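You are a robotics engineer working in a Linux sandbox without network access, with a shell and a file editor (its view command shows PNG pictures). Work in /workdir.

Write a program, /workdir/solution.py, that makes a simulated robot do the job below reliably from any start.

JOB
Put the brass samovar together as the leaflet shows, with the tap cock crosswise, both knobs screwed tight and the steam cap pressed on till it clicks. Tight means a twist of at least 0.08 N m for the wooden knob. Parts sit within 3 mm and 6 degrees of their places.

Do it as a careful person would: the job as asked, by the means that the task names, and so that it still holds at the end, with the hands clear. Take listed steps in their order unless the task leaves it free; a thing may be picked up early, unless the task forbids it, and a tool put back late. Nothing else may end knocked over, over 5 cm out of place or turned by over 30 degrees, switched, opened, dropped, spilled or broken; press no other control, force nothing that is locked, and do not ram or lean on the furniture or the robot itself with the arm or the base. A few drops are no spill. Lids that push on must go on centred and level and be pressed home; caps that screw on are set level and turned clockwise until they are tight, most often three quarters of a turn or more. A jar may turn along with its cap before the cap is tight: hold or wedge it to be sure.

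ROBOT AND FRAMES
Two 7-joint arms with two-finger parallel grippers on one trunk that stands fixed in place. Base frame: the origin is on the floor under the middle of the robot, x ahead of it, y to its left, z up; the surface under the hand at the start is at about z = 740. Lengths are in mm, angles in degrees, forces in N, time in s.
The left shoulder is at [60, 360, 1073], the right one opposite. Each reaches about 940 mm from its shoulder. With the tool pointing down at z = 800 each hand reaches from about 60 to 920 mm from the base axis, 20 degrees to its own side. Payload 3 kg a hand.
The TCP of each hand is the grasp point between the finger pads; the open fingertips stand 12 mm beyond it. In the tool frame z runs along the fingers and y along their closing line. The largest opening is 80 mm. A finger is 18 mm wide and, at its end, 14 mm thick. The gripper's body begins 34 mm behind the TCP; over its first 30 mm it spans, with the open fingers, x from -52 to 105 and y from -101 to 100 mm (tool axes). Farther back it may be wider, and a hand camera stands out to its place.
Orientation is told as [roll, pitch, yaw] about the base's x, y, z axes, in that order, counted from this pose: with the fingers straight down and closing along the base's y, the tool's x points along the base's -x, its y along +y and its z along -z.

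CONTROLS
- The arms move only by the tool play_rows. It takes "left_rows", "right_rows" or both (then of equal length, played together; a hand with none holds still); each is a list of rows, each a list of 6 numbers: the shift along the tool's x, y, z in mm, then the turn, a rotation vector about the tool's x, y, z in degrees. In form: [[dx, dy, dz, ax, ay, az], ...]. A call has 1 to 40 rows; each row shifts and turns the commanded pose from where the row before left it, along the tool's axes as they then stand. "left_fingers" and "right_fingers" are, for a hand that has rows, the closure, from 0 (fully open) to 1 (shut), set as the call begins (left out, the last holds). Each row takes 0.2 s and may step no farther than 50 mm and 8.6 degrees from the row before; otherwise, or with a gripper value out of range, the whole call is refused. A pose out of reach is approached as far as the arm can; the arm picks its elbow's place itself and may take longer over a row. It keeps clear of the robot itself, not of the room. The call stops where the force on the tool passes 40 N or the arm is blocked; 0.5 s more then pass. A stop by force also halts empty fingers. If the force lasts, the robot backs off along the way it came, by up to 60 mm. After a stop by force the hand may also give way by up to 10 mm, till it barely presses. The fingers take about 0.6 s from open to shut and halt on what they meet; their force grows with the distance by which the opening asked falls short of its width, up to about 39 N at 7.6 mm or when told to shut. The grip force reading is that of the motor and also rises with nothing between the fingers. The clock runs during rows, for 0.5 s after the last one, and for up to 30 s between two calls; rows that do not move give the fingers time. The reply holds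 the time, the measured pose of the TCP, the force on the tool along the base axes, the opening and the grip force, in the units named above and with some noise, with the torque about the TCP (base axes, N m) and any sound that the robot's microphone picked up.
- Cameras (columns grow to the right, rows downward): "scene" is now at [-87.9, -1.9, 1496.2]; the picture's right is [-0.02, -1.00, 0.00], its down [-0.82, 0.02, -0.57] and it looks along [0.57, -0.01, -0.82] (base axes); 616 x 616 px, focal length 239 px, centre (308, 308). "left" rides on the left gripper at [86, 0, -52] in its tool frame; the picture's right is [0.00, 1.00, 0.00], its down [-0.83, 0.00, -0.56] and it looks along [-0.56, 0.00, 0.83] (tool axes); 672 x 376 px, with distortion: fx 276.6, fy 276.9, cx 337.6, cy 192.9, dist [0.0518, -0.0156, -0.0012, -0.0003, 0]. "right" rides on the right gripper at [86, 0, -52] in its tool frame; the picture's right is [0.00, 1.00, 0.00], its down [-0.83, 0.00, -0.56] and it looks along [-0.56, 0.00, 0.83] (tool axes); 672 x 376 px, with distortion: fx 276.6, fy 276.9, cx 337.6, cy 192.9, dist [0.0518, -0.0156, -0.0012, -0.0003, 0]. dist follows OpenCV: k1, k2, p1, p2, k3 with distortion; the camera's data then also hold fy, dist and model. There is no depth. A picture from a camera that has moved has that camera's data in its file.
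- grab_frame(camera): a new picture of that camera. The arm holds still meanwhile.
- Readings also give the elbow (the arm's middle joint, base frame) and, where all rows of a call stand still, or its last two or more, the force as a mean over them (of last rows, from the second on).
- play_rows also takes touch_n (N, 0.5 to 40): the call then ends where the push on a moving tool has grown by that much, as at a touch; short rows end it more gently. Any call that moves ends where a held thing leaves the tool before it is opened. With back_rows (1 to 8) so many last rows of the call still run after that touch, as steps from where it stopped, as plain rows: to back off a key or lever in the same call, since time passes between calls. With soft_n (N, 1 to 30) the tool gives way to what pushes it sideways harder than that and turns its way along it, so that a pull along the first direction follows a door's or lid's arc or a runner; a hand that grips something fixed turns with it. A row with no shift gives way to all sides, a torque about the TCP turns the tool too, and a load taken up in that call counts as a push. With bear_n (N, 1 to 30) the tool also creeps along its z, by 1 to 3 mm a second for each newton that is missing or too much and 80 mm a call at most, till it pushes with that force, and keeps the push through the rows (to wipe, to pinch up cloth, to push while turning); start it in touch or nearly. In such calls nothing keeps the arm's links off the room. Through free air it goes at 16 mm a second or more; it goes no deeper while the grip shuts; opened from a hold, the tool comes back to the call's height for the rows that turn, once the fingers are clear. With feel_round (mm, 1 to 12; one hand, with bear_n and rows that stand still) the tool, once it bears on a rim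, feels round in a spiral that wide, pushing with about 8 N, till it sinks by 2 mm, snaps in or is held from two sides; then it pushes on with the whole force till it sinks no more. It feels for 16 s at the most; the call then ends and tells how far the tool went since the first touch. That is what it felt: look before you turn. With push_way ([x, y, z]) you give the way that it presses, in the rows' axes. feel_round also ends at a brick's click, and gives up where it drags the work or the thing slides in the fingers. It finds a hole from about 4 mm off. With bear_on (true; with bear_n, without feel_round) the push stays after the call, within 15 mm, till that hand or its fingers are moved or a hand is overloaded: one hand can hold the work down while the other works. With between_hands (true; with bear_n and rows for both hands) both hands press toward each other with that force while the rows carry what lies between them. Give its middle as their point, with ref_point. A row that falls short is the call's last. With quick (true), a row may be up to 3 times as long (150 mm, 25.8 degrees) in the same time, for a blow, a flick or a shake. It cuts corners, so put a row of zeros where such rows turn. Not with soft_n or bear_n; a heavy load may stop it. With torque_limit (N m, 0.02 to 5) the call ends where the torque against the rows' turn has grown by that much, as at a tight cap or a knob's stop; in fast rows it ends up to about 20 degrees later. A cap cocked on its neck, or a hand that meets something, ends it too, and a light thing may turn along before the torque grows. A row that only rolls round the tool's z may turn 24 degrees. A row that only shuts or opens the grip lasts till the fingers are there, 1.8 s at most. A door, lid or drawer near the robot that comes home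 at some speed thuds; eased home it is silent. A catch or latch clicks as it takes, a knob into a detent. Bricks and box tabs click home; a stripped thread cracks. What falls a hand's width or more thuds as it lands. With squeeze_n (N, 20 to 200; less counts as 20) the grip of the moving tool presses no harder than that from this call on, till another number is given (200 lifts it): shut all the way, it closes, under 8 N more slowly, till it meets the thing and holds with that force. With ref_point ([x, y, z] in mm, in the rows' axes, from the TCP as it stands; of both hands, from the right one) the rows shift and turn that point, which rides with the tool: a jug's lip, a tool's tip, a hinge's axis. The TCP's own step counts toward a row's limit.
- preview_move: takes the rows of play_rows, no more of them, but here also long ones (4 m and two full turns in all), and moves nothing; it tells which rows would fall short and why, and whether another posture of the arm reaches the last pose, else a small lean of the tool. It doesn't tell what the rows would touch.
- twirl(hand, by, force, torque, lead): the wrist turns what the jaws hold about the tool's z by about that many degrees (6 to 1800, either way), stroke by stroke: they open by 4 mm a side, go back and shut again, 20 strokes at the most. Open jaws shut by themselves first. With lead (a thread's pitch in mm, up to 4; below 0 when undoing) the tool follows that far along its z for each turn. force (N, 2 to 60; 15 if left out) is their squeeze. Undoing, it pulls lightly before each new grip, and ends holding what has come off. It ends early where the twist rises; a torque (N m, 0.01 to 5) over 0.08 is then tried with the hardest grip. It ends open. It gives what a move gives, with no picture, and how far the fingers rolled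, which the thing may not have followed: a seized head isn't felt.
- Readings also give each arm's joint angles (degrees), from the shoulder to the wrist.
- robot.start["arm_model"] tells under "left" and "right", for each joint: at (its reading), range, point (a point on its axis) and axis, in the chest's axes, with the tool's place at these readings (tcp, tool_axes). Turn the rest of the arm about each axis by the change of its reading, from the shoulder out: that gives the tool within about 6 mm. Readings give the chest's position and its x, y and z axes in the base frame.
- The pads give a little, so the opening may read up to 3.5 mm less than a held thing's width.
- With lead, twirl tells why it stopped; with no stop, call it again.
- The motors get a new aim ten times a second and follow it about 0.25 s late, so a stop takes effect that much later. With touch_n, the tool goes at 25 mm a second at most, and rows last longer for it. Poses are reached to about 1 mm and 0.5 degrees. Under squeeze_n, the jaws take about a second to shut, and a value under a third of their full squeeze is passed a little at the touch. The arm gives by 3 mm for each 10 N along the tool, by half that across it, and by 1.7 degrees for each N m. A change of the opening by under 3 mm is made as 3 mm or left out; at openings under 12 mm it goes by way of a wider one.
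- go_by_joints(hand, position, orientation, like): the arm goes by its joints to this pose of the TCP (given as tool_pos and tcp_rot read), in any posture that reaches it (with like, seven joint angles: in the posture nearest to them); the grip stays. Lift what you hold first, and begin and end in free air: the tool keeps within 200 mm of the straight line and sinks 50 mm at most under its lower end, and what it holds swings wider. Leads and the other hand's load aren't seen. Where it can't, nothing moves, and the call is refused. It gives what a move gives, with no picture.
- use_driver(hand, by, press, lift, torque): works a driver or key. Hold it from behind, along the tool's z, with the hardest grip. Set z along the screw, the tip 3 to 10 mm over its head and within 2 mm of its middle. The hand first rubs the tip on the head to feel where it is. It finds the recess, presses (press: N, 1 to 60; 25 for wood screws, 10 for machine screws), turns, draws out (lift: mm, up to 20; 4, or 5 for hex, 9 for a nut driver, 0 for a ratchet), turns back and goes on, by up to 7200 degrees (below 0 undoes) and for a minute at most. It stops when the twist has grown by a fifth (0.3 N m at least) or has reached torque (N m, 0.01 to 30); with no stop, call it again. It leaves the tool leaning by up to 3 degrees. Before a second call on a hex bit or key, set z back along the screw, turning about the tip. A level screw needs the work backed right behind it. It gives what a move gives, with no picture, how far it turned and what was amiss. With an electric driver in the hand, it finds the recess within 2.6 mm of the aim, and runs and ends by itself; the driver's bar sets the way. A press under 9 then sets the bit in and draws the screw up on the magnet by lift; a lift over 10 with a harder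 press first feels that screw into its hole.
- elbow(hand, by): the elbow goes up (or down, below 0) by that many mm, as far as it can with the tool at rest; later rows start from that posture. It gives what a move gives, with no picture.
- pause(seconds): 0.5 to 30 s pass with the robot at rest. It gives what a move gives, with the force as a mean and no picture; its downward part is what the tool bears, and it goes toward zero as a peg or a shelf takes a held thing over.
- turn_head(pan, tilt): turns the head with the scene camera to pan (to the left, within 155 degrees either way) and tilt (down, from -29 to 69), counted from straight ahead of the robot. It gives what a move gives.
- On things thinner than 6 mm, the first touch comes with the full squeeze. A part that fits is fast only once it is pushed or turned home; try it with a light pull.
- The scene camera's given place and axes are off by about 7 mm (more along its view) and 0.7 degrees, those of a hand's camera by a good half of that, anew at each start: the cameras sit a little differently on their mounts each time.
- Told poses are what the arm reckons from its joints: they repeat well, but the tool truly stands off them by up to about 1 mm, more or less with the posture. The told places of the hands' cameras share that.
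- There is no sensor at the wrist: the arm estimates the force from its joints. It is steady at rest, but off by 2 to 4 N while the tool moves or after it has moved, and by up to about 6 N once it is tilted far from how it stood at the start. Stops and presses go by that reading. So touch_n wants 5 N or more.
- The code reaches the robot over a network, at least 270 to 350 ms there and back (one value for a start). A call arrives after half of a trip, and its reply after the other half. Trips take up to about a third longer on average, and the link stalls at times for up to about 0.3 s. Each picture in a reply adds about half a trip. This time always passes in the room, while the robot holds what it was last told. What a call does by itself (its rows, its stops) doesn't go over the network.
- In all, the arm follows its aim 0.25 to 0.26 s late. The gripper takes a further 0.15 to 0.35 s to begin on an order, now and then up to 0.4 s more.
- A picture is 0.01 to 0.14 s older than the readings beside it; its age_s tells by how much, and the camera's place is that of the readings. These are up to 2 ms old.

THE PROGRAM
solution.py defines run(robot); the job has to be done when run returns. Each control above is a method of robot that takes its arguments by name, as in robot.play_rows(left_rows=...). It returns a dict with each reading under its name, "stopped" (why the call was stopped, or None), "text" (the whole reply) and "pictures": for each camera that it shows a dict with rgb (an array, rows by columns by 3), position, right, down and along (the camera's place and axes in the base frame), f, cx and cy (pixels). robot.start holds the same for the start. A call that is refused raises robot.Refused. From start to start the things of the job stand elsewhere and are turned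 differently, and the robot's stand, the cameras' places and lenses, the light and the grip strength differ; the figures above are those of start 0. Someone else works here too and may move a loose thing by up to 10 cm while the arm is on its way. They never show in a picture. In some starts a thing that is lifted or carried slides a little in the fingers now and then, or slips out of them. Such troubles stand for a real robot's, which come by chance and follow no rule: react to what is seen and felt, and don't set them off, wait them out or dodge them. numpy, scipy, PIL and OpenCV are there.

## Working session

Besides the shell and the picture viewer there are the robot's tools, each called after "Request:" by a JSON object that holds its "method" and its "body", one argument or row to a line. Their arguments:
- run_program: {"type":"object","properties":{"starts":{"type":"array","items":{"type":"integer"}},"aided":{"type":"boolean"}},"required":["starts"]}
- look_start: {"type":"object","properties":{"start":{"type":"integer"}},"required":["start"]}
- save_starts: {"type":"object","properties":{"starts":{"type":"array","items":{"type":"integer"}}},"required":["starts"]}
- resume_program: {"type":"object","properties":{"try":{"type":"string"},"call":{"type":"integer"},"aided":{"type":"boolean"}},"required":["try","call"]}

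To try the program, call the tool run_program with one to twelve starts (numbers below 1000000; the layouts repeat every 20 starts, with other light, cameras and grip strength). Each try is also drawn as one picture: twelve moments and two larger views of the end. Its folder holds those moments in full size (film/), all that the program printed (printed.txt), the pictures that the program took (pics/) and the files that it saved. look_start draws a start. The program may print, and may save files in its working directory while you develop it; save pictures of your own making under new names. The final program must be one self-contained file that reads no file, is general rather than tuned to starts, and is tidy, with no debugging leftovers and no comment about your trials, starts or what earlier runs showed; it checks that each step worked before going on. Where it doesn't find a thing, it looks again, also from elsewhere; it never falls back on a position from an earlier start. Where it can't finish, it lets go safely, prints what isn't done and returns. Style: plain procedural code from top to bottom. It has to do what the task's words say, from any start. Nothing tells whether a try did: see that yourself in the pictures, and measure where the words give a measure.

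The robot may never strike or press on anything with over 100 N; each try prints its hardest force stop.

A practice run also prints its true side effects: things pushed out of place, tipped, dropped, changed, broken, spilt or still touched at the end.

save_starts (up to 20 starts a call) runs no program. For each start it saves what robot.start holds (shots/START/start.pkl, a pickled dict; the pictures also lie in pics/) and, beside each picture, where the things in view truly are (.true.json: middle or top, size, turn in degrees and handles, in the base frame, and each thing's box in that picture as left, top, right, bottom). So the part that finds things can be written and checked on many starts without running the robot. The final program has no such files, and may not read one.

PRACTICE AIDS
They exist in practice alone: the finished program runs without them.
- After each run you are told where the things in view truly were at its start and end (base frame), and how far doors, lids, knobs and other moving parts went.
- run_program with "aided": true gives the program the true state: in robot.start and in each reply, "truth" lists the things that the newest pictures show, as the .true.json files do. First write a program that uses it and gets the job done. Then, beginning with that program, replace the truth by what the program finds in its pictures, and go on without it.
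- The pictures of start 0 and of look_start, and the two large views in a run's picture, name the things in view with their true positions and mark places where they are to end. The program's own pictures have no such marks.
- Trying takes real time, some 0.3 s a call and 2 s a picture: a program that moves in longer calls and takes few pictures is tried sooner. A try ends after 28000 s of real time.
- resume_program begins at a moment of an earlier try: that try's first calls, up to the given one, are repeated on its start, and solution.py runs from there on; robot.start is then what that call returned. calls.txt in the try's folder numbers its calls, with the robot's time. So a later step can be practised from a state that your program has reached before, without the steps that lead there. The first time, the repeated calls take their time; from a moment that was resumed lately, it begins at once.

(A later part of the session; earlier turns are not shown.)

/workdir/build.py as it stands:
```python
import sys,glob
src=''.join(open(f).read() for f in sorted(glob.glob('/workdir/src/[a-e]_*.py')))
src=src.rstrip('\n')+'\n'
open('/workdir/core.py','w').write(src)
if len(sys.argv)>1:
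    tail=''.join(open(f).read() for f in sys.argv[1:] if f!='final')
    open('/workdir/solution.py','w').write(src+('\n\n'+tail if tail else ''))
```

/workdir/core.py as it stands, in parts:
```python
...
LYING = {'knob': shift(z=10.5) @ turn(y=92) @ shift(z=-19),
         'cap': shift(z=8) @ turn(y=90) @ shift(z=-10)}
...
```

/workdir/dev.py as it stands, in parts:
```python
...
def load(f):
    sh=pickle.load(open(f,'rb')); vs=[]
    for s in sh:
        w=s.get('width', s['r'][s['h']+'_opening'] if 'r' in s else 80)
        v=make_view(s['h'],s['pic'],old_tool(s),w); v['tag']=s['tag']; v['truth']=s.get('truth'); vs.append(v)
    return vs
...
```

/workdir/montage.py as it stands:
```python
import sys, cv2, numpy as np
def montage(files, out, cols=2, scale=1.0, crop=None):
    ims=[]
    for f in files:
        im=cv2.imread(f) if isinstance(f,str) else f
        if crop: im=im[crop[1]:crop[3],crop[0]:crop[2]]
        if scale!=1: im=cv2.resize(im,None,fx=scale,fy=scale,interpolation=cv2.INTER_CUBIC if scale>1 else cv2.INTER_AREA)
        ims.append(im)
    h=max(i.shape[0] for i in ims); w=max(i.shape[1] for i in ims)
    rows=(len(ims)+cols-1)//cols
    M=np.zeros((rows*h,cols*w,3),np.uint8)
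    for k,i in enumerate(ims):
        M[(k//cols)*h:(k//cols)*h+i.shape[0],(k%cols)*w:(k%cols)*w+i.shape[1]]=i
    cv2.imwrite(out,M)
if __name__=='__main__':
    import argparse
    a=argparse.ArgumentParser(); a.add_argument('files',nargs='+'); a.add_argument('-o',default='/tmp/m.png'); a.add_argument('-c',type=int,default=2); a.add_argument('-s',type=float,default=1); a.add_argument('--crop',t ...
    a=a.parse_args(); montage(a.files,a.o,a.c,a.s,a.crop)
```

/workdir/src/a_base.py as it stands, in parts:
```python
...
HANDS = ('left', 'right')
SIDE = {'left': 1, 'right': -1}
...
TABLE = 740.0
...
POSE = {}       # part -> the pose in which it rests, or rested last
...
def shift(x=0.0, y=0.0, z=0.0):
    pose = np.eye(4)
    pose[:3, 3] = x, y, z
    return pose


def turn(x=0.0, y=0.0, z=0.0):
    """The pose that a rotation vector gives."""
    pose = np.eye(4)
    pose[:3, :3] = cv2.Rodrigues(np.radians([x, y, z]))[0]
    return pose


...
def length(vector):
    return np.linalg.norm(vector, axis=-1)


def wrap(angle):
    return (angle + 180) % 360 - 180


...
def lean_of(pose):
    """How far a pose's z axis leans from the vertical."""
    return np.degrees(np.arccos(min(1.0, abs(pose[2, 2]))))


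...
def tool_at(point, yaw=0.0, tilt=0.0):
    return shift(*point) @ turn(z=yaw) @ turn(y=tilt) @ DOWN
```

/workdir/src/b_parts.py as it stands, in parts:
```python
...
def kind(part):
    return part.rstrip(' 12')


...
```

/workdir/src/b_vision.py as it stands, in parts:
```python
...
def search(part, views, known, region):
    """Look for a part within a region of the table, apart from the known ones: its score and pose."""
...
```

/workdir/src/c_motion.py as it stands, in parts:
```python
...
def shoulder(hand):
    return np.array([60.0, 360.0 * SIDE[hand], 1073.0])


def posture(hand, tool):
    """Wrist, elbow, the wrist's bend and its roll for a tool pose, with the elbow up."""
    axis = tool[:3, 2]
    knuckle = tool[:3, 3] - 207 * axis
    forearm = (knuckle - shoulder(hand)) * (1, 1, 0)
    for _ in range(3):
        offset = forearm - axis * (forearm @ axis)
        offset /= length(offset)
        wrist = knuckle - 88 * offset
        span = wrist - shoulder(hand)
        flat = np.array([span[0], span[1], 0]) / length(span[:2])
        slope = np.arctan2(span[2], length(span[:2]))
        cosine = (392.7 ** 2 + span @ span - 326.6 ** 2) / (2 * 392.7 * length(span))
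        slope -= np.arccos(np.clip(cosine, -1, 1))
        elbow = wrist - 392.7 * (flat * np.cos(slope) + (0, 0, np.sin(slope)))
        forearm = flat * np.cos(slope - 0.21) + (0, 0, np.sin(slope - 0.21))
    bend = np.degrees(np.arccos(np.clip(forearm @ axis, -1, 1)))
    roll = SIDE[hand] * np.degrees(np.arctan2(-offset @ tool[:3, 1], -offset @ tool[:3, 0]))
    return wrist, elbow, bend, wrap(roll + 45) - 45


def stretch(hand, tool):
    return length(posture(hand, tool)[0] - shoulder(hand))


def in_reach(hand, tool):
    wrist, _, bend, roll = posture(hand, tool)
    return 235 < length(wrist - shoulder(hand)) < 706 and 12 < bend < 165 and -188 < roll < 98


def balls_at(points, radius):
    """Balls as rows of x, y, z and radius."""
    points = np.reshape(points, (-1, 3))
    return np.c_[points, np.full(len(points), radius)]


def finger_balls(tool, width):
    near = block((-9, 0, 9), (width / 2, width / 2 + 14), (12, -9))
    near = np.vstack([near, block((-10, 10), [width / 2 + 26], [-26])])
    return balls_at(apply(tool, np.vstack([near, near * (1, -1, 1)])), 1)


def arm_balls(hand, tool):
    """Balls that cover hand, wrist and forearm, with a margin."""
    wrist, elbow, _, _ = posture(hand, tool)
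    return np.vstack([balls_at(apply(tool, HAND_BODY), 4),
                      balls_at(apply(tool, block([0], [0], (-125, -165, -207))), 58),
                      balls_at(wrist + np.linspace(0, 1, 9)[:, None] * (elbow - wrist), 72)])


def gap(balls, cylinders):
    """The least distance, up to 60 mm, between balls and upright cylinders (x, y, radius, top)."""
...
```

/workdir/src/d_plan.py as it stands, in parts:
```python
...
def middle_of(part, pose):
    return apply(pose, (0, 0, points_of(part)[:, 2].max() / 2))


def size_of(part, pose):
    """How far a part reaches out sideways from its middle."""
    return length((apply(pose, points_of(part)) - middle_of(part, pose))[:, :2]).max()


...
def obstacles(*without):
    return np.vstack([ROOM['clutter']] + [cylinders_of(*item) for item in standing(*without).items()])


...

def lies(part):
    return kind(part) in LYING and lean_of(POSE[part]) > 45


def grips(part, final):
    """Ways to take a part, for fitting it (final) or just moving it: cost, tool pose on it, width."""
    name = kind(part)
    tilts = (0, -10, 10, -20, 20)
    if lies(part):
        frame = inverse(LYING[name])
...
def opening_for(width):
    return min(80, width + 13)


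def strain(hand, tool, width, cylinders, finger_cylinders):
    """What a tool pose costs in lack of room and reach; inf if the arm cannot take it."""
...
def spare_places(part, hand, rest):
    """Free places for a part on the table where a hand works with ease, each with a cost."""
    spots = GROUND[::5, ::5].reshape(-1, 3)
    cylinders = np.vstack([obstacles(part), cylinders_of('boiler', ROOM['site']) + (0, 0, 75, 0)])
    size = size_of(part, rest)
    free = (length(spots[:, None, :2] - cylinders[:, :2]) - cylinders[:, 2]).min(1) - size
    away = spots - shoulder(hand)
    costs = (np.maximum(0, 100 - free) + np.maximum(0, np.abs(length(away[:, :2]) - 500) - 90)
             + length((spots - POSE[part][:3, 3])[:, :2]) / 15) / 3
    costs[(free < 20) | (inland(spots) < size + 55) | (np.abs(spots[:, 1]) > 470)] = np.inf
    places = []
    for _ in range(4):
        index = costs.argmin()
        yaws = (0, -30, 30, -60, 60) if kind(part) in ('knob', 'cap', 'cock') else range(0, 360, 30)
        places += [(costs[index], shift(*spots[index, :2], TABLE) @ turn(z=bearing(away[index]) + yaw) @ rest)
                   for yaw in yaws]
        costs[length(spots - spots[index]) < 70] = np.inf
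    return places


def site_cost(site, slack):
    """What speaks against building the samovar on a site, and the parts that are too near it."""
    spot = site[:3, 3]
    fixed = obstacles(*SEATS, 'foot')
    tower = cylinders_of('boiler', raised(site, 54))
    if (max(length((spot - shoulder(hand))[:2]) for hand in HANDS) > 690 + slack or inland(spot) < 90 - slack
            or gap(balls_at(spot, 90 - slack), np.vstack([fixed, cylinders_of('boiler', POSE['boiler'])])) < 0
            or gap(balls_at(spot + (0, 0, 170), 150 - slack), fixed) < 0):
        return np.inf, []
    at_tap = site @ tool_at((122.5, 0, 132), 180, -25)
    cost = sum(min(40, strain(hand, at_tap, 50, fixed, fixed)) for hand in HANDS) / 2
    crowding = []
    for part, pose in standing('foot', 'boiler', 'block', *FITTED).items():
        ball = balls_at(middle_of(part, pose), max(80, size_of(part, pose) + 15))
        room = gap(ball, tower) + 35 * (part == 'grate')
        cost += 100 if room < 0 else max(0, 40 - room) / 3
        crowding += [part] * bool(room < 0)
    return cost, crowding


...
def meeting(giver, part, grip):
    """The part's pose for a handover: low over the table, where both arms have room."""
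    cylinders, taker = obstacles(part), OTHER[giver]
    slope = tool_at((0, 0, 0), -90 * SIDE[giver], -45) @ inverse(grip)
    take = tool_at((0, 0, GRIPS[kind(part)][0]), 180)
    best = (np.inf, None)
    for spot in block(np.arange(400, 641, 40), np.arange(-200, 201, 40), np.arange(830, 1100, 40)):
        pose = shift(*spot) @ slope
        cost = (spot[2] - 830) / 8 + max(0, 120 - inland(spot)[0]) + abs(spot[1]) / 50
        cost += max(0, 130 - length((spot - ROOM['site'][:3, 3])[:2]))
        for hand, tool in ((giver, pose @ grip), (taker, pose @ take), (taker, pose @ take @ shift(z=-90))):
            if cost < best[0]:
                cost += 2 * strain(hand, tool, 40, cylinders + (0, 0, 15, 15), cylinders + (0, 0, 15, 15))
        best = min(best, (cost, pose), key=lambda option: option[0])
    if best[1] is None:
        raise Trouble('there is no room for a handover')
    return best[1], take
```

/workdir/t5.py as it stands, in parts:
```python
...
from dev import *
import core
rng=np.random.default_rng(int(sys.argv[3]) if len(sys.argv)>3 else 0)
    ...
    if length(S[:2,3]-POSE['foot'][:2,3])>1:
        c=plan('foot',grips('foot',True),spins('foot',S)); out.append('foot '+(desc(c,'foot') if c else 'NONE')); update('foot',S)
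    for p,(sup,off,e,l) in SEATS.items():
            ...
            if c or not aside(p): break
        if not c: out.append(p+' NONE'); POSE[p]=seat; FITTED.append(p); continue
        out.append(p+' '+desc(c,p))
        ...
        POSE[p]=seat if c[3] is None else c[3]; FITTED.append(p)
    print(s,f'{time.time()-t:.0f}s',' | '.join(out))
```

```bash
cd /workdir && python3 - <<'EOF'
s=open('src/d_plan.py').read()
s=s.replace("cost = sum(min(40, strain(hand, at_tap, 50, fixed, fixed)) for hand in HANDS) / 2","cost = sum(min(250, strain(hand, at_tap, 50, fixed, fixed)) for hand in HANDS)")
open('src/d_plan.py','w').write(s)
s=open('src/c_motion.py').read()
s=s.replace("-188 < roll < 98","-192 < roll < 104")
open('src/c_motion.py','w').write(s)
s=open('t5.py').read()
s=s.replace("if not c: out.append(p+' NONE');","if not c: out.append(p+' NONE '+str([(h,in_reach(h,POSE[p]@g),round(gap(arm_balls(h,POSE[p]@g),obstacles(p))),round(gap(finger_balls(POSE[p]@g,w+13),obstacles(p)))) for h in HANDS for _,g,w in grips(p,True)[:2]]));")
open('t5.py','w').write(s)
EOF
python3 build.py; python3 t5.py 100 112 | sed 's/ | /|/g' | cut -c1-620
```

```text
100 4s site [ 480. -120.] tap 180 1.5s|foot l t0 r19 g59>r49 g60|grate r t0 r-66 g26>r-60 g34|boiler l t0 r-19 g60>r94 g60|cock l t25 r-138 g27>r99 g12|lid r t10 r-32 g25>r50 g7|knob 1 l t0 r68 g54|H[640. 200. 827.]|knob 2 l t0 r33 g47|H[640. 200. 827.]|[cap aside l t20 r45 g14>r27 g57 [474. 292.]]|cap r t0 r6 g60|H[640. 206. 868.]|crown l t0 r-47 g45>r-11 g39|teapot r t0 r70 g28>r-110 g60|teapot lid r t0 r-4 g60>r60 g50
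101 5s site [640.   0.] tap 180 2.0s|[lid aside r t0 r8 g60>r-15 g24 [ 660. -380.]]|[knob 2 aside l t10 r-99 g20>r59 g15 [463. 187.]]|foot l t0 r16 g36>r32 g60|grate r t0 r60 g48>r62 g34|boiler l t0 r-8 g60>r-58 g60|cock l t25 r-131 g50>r77 g12|lid r t0 r-15 g24>r77 g10|[knob 1 aside l t0 r11 g16>r-120 g54 [529. 285.]]|knob 1 l t0 r62 g36|H[480. 200. 947.]|knob 2 r t0 r77 g60|H[ 480. -200.  947.]|[cap aside l t10 r-15 g16>r0 g31 [470. 360.]]|[cap aside l t10 r0 g31>r0 g31 [470. 360.]]|cap NONE [('left', np.False_, 19, 60), ('right', np.False_, 19, 60)]|crown l t0 r15 g54>r-28 g39|teapot r t0 r34 g60>r72 g60|teapo
102 3s site [560.  60.] tap 180 0.7s|[teapot lid aside r t0 r36 g52>r0 g26 [ 560. -400.]]|[cap aside r t0 r-51 g14>r-60 g28 [ 655. -388.]]|foot l t10 r-2 g52>r-22 g60|grate l t0 r13 g26>r31 g34|boiler l t0 r-54 g60>r91 g60|cock l t25 r103 g34>r83 g12|lid r t0 r76 g31>r-80 g10|knob 1 r t0 r-79 g8|H[ 640. -200.  987.]|knob 2 l t0 r55 g22|H[ 640.  200. 1027.]|cap r t0 r-61 g33|H[ 640. -194.  988.]|crown r t10 r-25 g34>r-6 g36|teapot r t0 r52 g60>r0 g60|teapot lid r t0 r0 g60>r70 g50
103 4s site [540.  80.] tap 180 1.9s|[cock aside r t0 r37 g30>r30 g58 [ 480. -300.]]|foot l t0 r33 g34>r45 g28|grate r t0 r30 g20>r28 g34|boiler l t0 r-33 g60>r90 g60|cock l t25 r62 g26>r85 g12|lid r t0 r21 g60>r73 g10|[knob 1 aside r t0 r38 g11>r-60 g43 [ 602. -234.]]|knob 1 r t0 r31 g50|H[ 640. -200.  947.]|knob 2 l t0 r102 g35|H[ 640. -200.  907.]|cap l t0 r-86 g28|H[ 640. -206.  908.]|crown r t0 r-0 g45>r-2 g39|teapot r t0 r-66 g60>r63 g60|teapot lid r t10 r-9 g60>r67 g47
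104 4s site [ 480. -100.] tap 180 1.6s|foot l t0 r33 g25>r48 g60|grate r t0 r-6 g21>r-28 g34|boiler l t0 r-80 g60>r-42 g60|cock l t25 r-166 g27>r100 g12|lid r t0 r30 g60>r62 g10|[knob 1 aside l t10 r-67 g19>r-81 g58 [601. 176.]]|knob 1 l t0 r31 g60|H[640. 200. 867.]|knob 2 l t0 r-131 g55|H[640. 200. 867.]|cap r t0 r-129 g5|H[640.  86. 908.]|crown r t20 r62 g22>r69 g27|teapot r t0 r70 g60>r52 g60|teapot lid r t0 r-11 g56>r62 g50
105 5s site [591. -18.] tap 180 1.9s|[knob 2 aside r t0 r21 g20>r-150 g20 [ 624. -351.]]|grate l t10 r13 g23>r17 g32|boiler l t0 r-7 g60>r95 g60|cock r t25 r-115 g47>r82 g12|lid r t0 r-46 g41>r-27 g10|knob 1 r t0 r39 g28|H[400. 200. 827.]|knob 2 r t0 r31 g22|H[400. 200. 827.]|cap l t0 r-187 g17|H[440. 194. 908.]|crown r t10 r-24 g30>r-11 g36|teapot l t0 r26 g60>r-5 g60|teapot lid r t0 r-12 g60>r63 g50
106 5s site [560. 100.] tap 180 1.9s|[lid aside l t0 r-66 g56>r-45 g42 [ 460. -180.]]|[knob 2 aside r t0 r95 g51>r0 g25 [ 541. -418.]]|foot l t0 r14 g60>r27 g60|grate l t10 r7 g33>r-2 g32|boiler l t0 r-0 g60>r102 g60|[cock aside l t10 r-14 g43>r-99 g60 [620. 440.]]|cock l t25 r-144 g60>r79 g12|lid l t0 r-75 g41>r72 g10|[knob 1 aside l t10 r80 g28>r45 g55 [612. 403.]]|knob 1 l t0 r62 g38|H[ 640. -200.  867.]|knob 2 r t0 r0 g26|H[ 640. -200.  947.]|[cap aside l t10 r-16 g43>r0 g60 [550. 419.]]|cap l t0 r0 g46|H[ 640. -206.  908.]|crown r t0 r-44 g60>r-2 g39|teapot r t0 r89 g60>r3 g60|teapot lid r t0 r-9 g22>r43 g50
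107 5s site [640.   0.] tap 180 1.9s|[knob 1 aside r t0 r-9 g23>r-60 g27 [ 588. -474.]]|[knob 2 aside r t0 r26 g17>r60 g39 [360. 141.]]|foot l t0 r25 g34>r32 g60|grate r t20 r56 g17>r58 g28|boiler l t0 r-73 g60>r-43 g60|cock l t25 r-140 g60>r77 g12|lid r t0 r-53 g30>r62 g10|knob 1 r t0 r-62 g20|H[ 400. -200.  867.]|knob 2 r t0 r-31 g44|H[ 400. -200.  867.]|cap r t0 r-130 g12|H[ 400. -194.  868.]|crown r t0 r-5 g36>r-13 g39|teapot r t0 r64 g60>r72 g60|teapot lid l t0 r57 g60>r32 g50
108 3s site [520.  20.] tap 180 1.1s|[crown aside l t0 r-25 g23>r0 g26 [640. 280.]]|[knob 2 aside r t0 r-24 g35>r-120 g41 [ 633. -442.]]|foot l t0 r24 g60>r6 g60|grate l t10 r-50 g17>r-30 g32|boiler l t20 r18 g60>r77 g60|cock r t25 r-10 g17>r94 g12|lid r t0 r5 g28>r-65 g10|[knob 1 aside r t20 r-20 g33>r-115 g40 [ 486. -447.]]|[knob 1 aside r t10 r-38 g19>r-19 g22 [ 494. -442.]]|knob 1 NONE [('left', np.False_, 24, 39), ('right', np.False_, 24, 39)]|[knob 2 aside r t0 r-120 g41>r-120 g41 [ 633. -442.]]|[knob 2 aside r t0 r-120 g41>r-120 g41 [ 633. -442.]]|knob 2 NONE [('left', np.False_, -5, 60), ('right', np.True
109 4s site [ 540. -120.] tap 180 1.2s|[crown aside r t0 r22 g49>r0 g60 [ 520. -400.]]|[knob 1 aside l t0 r-103 g23>r0 g22 [621. 457.]]|[cap aside r t0 r30 g60>r-60 g21 [ 635. -388.]]|foot l t0 r23 g60>r15 g60|grate l t0 r12 g38>r15 g34|boiler l t0 r-65 g60>r90 g60|cock l t25 r-101 g60>r93 g12|lid r t10 r-102 g20>r34 g7|knob 1 l t0 r0 g25|H[640. 200. 867.]|knob 2 l t0 r53 g10|H[640. 200. 867.]|cap r t0 r-61 g21|H[640. 206. 868.]|crown r t0 r-45 g35>r-18 g39|teapot r t0 r45 g60>r-13 g60|teapot lid r t0 r-11 g60>r42 g50
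110 4s site [540.   0.] tap 180 1.6s|[lid aside r t0 r60 g60>r60 g33 [ 640. -460.]]|[cock aside l t0 r-168 g60>r30 g34 [620. 260.]]|foot l t10 r3 g60>r32 g60|grate r t0 r54 g40>r67 g34|boiler l t0 r74 g60>r-68 g60|cock l t25 r-161 g47>r91 g12|lid r t0 r-15 g31>r52 g10|knob 1 l t0 r-125 g39|H[640. 200. 987.]|[knob 2 STUCK]|knob 2 NONE [('left', np.True_, -13, 41), ('right', np.True_, -13, 41)]|cap l t0 r-15 g27|H[640. 194. 988.]|crown r t0 r-14 g27>r-8 g39|teapot r t0 r75 g60>r-103 g60|teapot lid r t0 r3 g46>r67 g50
111 4s site [580.  80.] tap 180 1.5s|[cock aside l t10 r22 g27>r0 g35 [460. 300.]]|[knob 2 aside r t0 r-49 g21>r-120 g23 [ 628. -245.]]|foot l t0 r26 g60>r28 g60|grate l t0 r-48 g25>r-62 g34|boiler l t0 r-94 g60>r-62 g60|cock r t25 r93 g37>r88 g12|lid r t0 r-44 g39>r40 g10|[knob 1 aside r t10 r-63 g6>r33 g29 [ 444. -350.]]|[knob 1 aside r t10 r33 g29>r33 g29 [ 444. -350.]]|knob 1 NONE [('left', np.False_, 5, 58), ('right', np.False_, 5, 58)]|knob 2 r t0 r61 g25|H[ 640. -200.  987.]|cap l t0 r-144 g16|H[ 640.  194. 1028.]|crown r t0 r-14 g60>r-5 g39|teapot r t0 r21 g60>r-100 g60|teapot lid r t0 r13 g60>r40 g50
```

```bash
cd /workdir && python3 - <<'EOF'
from dev import *
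st=pickle.load(open('shots/0/start.pkl','rb'))
print([j['range'] for j in st['arm_model']['left']['joints']] if 'joints' in st['arm_model']['left'] else st['arm_model']['left'])
for z in (753,790,900):
  print(z,[(d,round(stretch('left',tool_at((60+d,360,z)))),round(posture('left',tool_at((60+d,360,z)))[2]),round(posture('left',tool_at((60+d,360,z)))[3])) for d in (280,310,340,370,400,450,500)])
EOF
cat t.py | head -40
```

```text
{'at': [-2.12, -14.02, 1.66, 143.82, 0.47, 50.17, -0.91], 'range': [[-164.0, 164.0], [-99.0, 99.0], [-164.0, 164.0], [6.0, 174.0], [-164.0, 164.0], [-33.0, 179.0], [-209.0, 119.0]], 'point': [[60.0, 360.0, 0.0], [60.0, 360.0, 0.0], [-16.5, 357.2, 306.6], [63.5, 357.7, 326.6], [411.3, 362.1, 144.2], [411.3, 362.1, 144.2], [499.4, 363.4, 37.2]], 'axis': [[0.0, 0.0, -1.0], [-0.037, 0.9993, 0.0], [0.2421, 0.009, -0.9702], [-0.0089, 0.9999, 0.007], [-0.7682, -0.0113, 0.6401], [-0.0141, 0.9999, 0.0007], [-0.0006, -0.0007, 1.0]], 'slides': [False, False, False, False, False, False, False], 'tcp': [499.4, 363.5, -62.8], 'tool_axes': [[-1.0, 0.0018, -0.0006], [0.0018, 1.0, 0.0007], [0.0006, 0.0007, -1.0]]}
753 [(280, 223, 9, 0), (310, 249, 5, 0), (340, 276, 1, 0), (370, 304, 2, 0), (400, 332, 5, 0), (450, 379, 11, 0), (500, 427, 16, 0)]
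790 [(280, 206, 0, 0), (310, 235, 3, 0), (340, 263, 6, 0), (370, 292, 8, 0), (400, 321, 11, 0), (450, 370, 16, 0), (500, 419, 20, 0)]
900 [(280, 195, 32, 0), (310, 225, 30, 0), (340, 254, 30, 0), (370, 284, 30, 0), (400, 314, 31, 0), (450, 364, 32, 0), (500, 413, 35, 0)]
import pickle
from lib import *
np.set_printoptions(suppress=True,precision=0,linewidth=170)
def swivel(h,E,W):
    Sh=np.array([60,360 if h=='left' else -360,1073.]); d=(W-Sh)/np.linalg.norm(W-Sh)
    up=np.array([0,0,1.])-d*d[2]; up/=np.linalg.norm(up); e=E-Sh
    return np.degrees(np.arctan2(e@np.cross(up,d),e@up))
st=pickle.load(open('shots/4/start.pkl','rb'))
def fk(h,q):
    m=st['arm_model'][h]; R=np.eye(3); t=np.zeros(3); pts=[]
    for a,p,ax,qq in zip(m['at'],m['point'],m['axis'],q):
        p=np.array(p); pts.append(R@p+t+[0,0,1073])
        Q=Rot.from_rotvec(np.array(ax)*np.radians(qq-a)).as_matrix(); t=t+R@(p-Q@p); R=R@Q
    return pts,R@np.array(m['tcp'])+t+[0,0,1073]
m=st['arm_model']['left']; P=np.array(m['point']); print([np.linalg.norm(P[i]-P[i+1]).round(1) for i in range(6)],np.linalg.norm(P[3]-P[0]),np.linalg.norm(P[6]-m['tcp']))
sh=pickle.load(open('runs/004_start4/shots.pkl','rb'))
for s in sh[:12]+sh[20:30:2]+sh[30:45]+sh[55:]:
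    pts,t=fk(s['h'],s['q']); print(s['h'][0],s['pose'][0],R2rpy(s['pose'][1])[1:],np.array(s['q']),'sw',round(swivel(s['h'],pts[3],pts[4])))
for f in ['runs/010_start24/shots.pkl','runs/008_start24/shots.pkl']:
  for s in pickle.load(open(f,'rb'))[::2]:
    q=s['r'][s['h']+'_joint angles']; pts,t=fk(s['h'],q); print(s['h'][0],s['pose'][0],R2rpy(s['pose'][1])[1:],np.array(q),'sw',round(swivel(s['h'],pts[3],pts[4])),s['tag'])
```

```bash
cd /workdir && python3 - <<'EOF'
s=open('src/c_motion.py').read()
old=s[s.index("def posture"):s.index("def balls_at")]
new='''def posture(hand, tool):
    """With the elbow up: wrist, elbow, whether the wrist can bend that way, and its roll."""
    axis = tool[:3, 2]
    knuckle = tool[:3, 3] - 207 * axis
    ahead = np.cross(axis, np.cross(knuckle - shoulder(hand), (0, 0, -1)))
    offset = ahead = ahead / length(ahead)
    for _ in range(3):
        wrist = knuckle - 88 * offset
        span = wrist - shoulder(hand)
        flat = np.array([span[0], span[1], 0]) / length(span[:2])
        slope = np.arctan2(span[2], length(span[:2]))
        cosine = (392.7 ** 2 + span @ span - 326.6 ** 2) / (2 * 392.7 * length(span))
        slope -= np.arccos(np.clip(cosine, -1, 1))
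        elbow = wrist - 392.7 * (flat * np.cos(slope) + (0, 0, np.sin(slope)))
        forearm = flat * np.cos(slope - 0.21) + (0, 0, np.sin(slope - 0.21))
        across = forearm - axis * (forearm @ axis)
        offset = across / length(across) if length(across - ahead * (across @ ahead)) > 0.07 else ahead
    bend = np.degrees(np.arctan2(forearm @ offset, forearm @ axis))
    roll = SIDE[hand] * np.degrees(np.arctan2(-offset @ tool[:3, 1], -offset @ tool[:3, 0]))
    return wrist, elbow, -18 < bend < 165 and offset @ ahead > 0.3, wrap(roll + 45) - 45


def stretch(hand, tool):
    return length(posture(hand, tool)[0] - shoulder(hand))


def in_reach(hand, tool):
    wrist, _, bends, roll = posture(hand, tool)
    return 235 < length(wrist - shoulder(hand)) < 706 and bends and -192 < roll < 104


'''
s=s.replace(old,new)
open('src/c_motion.py','w').write(s)
s=open('src/d_plan.py').read()
s=s.replace('''def lies(part):
    return kind(part) in LYING and lean_of(POSE[part]) > 45


def grips(part, final):
    """Ways to take a part, for fitting it (final) or just moving it: cost, tool pose on it, width."""
    name = kind(part)
    tilts = (0, -10, 10, -20, 20)
    if lies(part):''','''def lies(part, pose):
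    return kind(part) in LYING and lean_of(pose) > 45


def grips(part, pose, final):
    """Ways to take a part, for fitting it (final) or just moving it: cost, tool pose on it, width."""
    name = kind(part)
    tilts = (0, -10, 10, -20, 20)
    if lies(part, pose):''')
old=s[s.index("    places = []\n"):s.index("def site_cost")]
new='''    places, around, options = [], obstacles(part), grips(part, rest, True)
    for _ in range(5):
        index = costs.argmin()
        for yaw in range(0, 360, 30):
            place = shift(*spots[index, :2], TABLE) @ turn(z=yaw) @ rest
            later = min(strain(hand, place @ grip, opening_for(width), around, around)
                        for _, grip, width in options) if len(options) < 3 else 0
            places.append((costs[index] + 2 * later, place))
        costs[length(spots - spots[index]) < 70] = np.inf
    return places


'''
s=s.replace(old,new)
s=s.replace("ball = balls_at(middle_of(part, pose), max(80, size_of(part, pose) + 15))","ball = balls_at(middle_of(part, pose), 100 if lies(part, pose) else max(80, size_of(part, pose) + 15))")
s=s.replace("np.arange(400, 641, 40), np.arange(-200, 201, 40), np.arange(830, 1100, 40)","np.arange(380, 661, 40), np.arange(-240, 241, 40), np.arange(830, 1100, 40)")
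open('src/d_plan.py','w').write(s)
s=open('t5.py').read()
s=s.replace("lies(p)","lies(p,POSE[p])").replace("grips(p,","grips(p,POSE[p],").replace("grips('foot',","grips('foot',POSE['foot'],")
s=s.replace("' | '.join(out))","'|'.join(o for o in out if 'site' in o or 'NONE' in o or 'STUCK' in o),'asides',[o[1:].split(' aside')[0] for o in out if ' aside' in o],'H',[o[1:] for o in out if o[0]=='H'][::2],'tight',[o for o in out if re.search(r'g[0-6]\\b',o)])").replace("import core","import core,re")
open('t5.py','w').write(s)
EOF
python3 build.py; python3 t5.py 100 112 | cut -c1-420
```

```text
100 6s site [580.   0.] tap 180 1.6s asides ['crown', 'knob 1', 'cap'] H ['[660. 200. 987.]', '[660. 194. 988.]'] tight ['cock l t25 r-142 g6>r102 g12', 'knob 2 l t0 r33 g4']
101 6s site [640.   0.] tap 180 1.9s asides ['lid', 'knob 2', 'knob 1'] H ['[620. 240. 987.]', '[500. 234. 908.]'] tight []
102 4s site [580.   0.] tap 180 0.8s asides ['teapot lid', 'knob 1', 'cap'] H ['[ 660. -200.  987.]', '[ 660. -194.  988.]'] tight []
103 6s site [620.  40.] tap 180 1.8s asides ['cock', 'knob 1'] H ['[ 540. -240.  867.]', '[ 540. -246.  868.]'] tight ['[knob 1 aside l t0 r19 g5>r21 g39 [551. 456.]]']
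104 6s site [640.   0.] tap 180 1.6s asides ['crown', 'knob 1', 'knob 2', 'knob 2'] H ['[620. 240. 987.]', '[ 500. -234.  908.]'] tight []
105 5s site [591. -18.] tap 180 1.8s asides ['knob 2'] H ['[660. 200. 987.]', '[ 460. -234.  948.]'] tight []
106 6s site [640.   0.] tap 180 1.9s asides ['lid', 'teapot lid', 'knob 1', 'cock'] H ['[620. 240. 987.]', '[500. 234. 908.]'] tight []
107 6s site [640.   0.] tap 180 1.9s asides ['knob 1', 'knob 2'] H ['[ 620. -240.  987.]', '[ 500. -234.  908.]'] tight []
108 5s site [580.   0.] tap 180 1.2s asides ['lid', 'crown', 'knob 2', 'knob 1'] H ['[ 660. -200.  987.]', '[660. 194. 988.]'] tight []
109 5s site [600. -20.] tap 180 1.2s asides ['crown', 'knob 1', 'cap', 'cock', 'knob 2'] H ['[660. 200. 987.]', '[ 660. -194. 1028.]'] tight []
110 6s site [620.  20.] tap 180 1.6s asides ['lid', 'cock', 'knob 1', 'knob 2'] H ['[620. 240. 987.]', '[540. 234. 988.]'] tight []
111 6s site [600.  20.] tap 180 1.6s asides ['grate', 'cock', 'knob 2', 'knob 1'] H ['[ 660. -200.  987.]', '[ 500. -234.  948.]'] tight []
```

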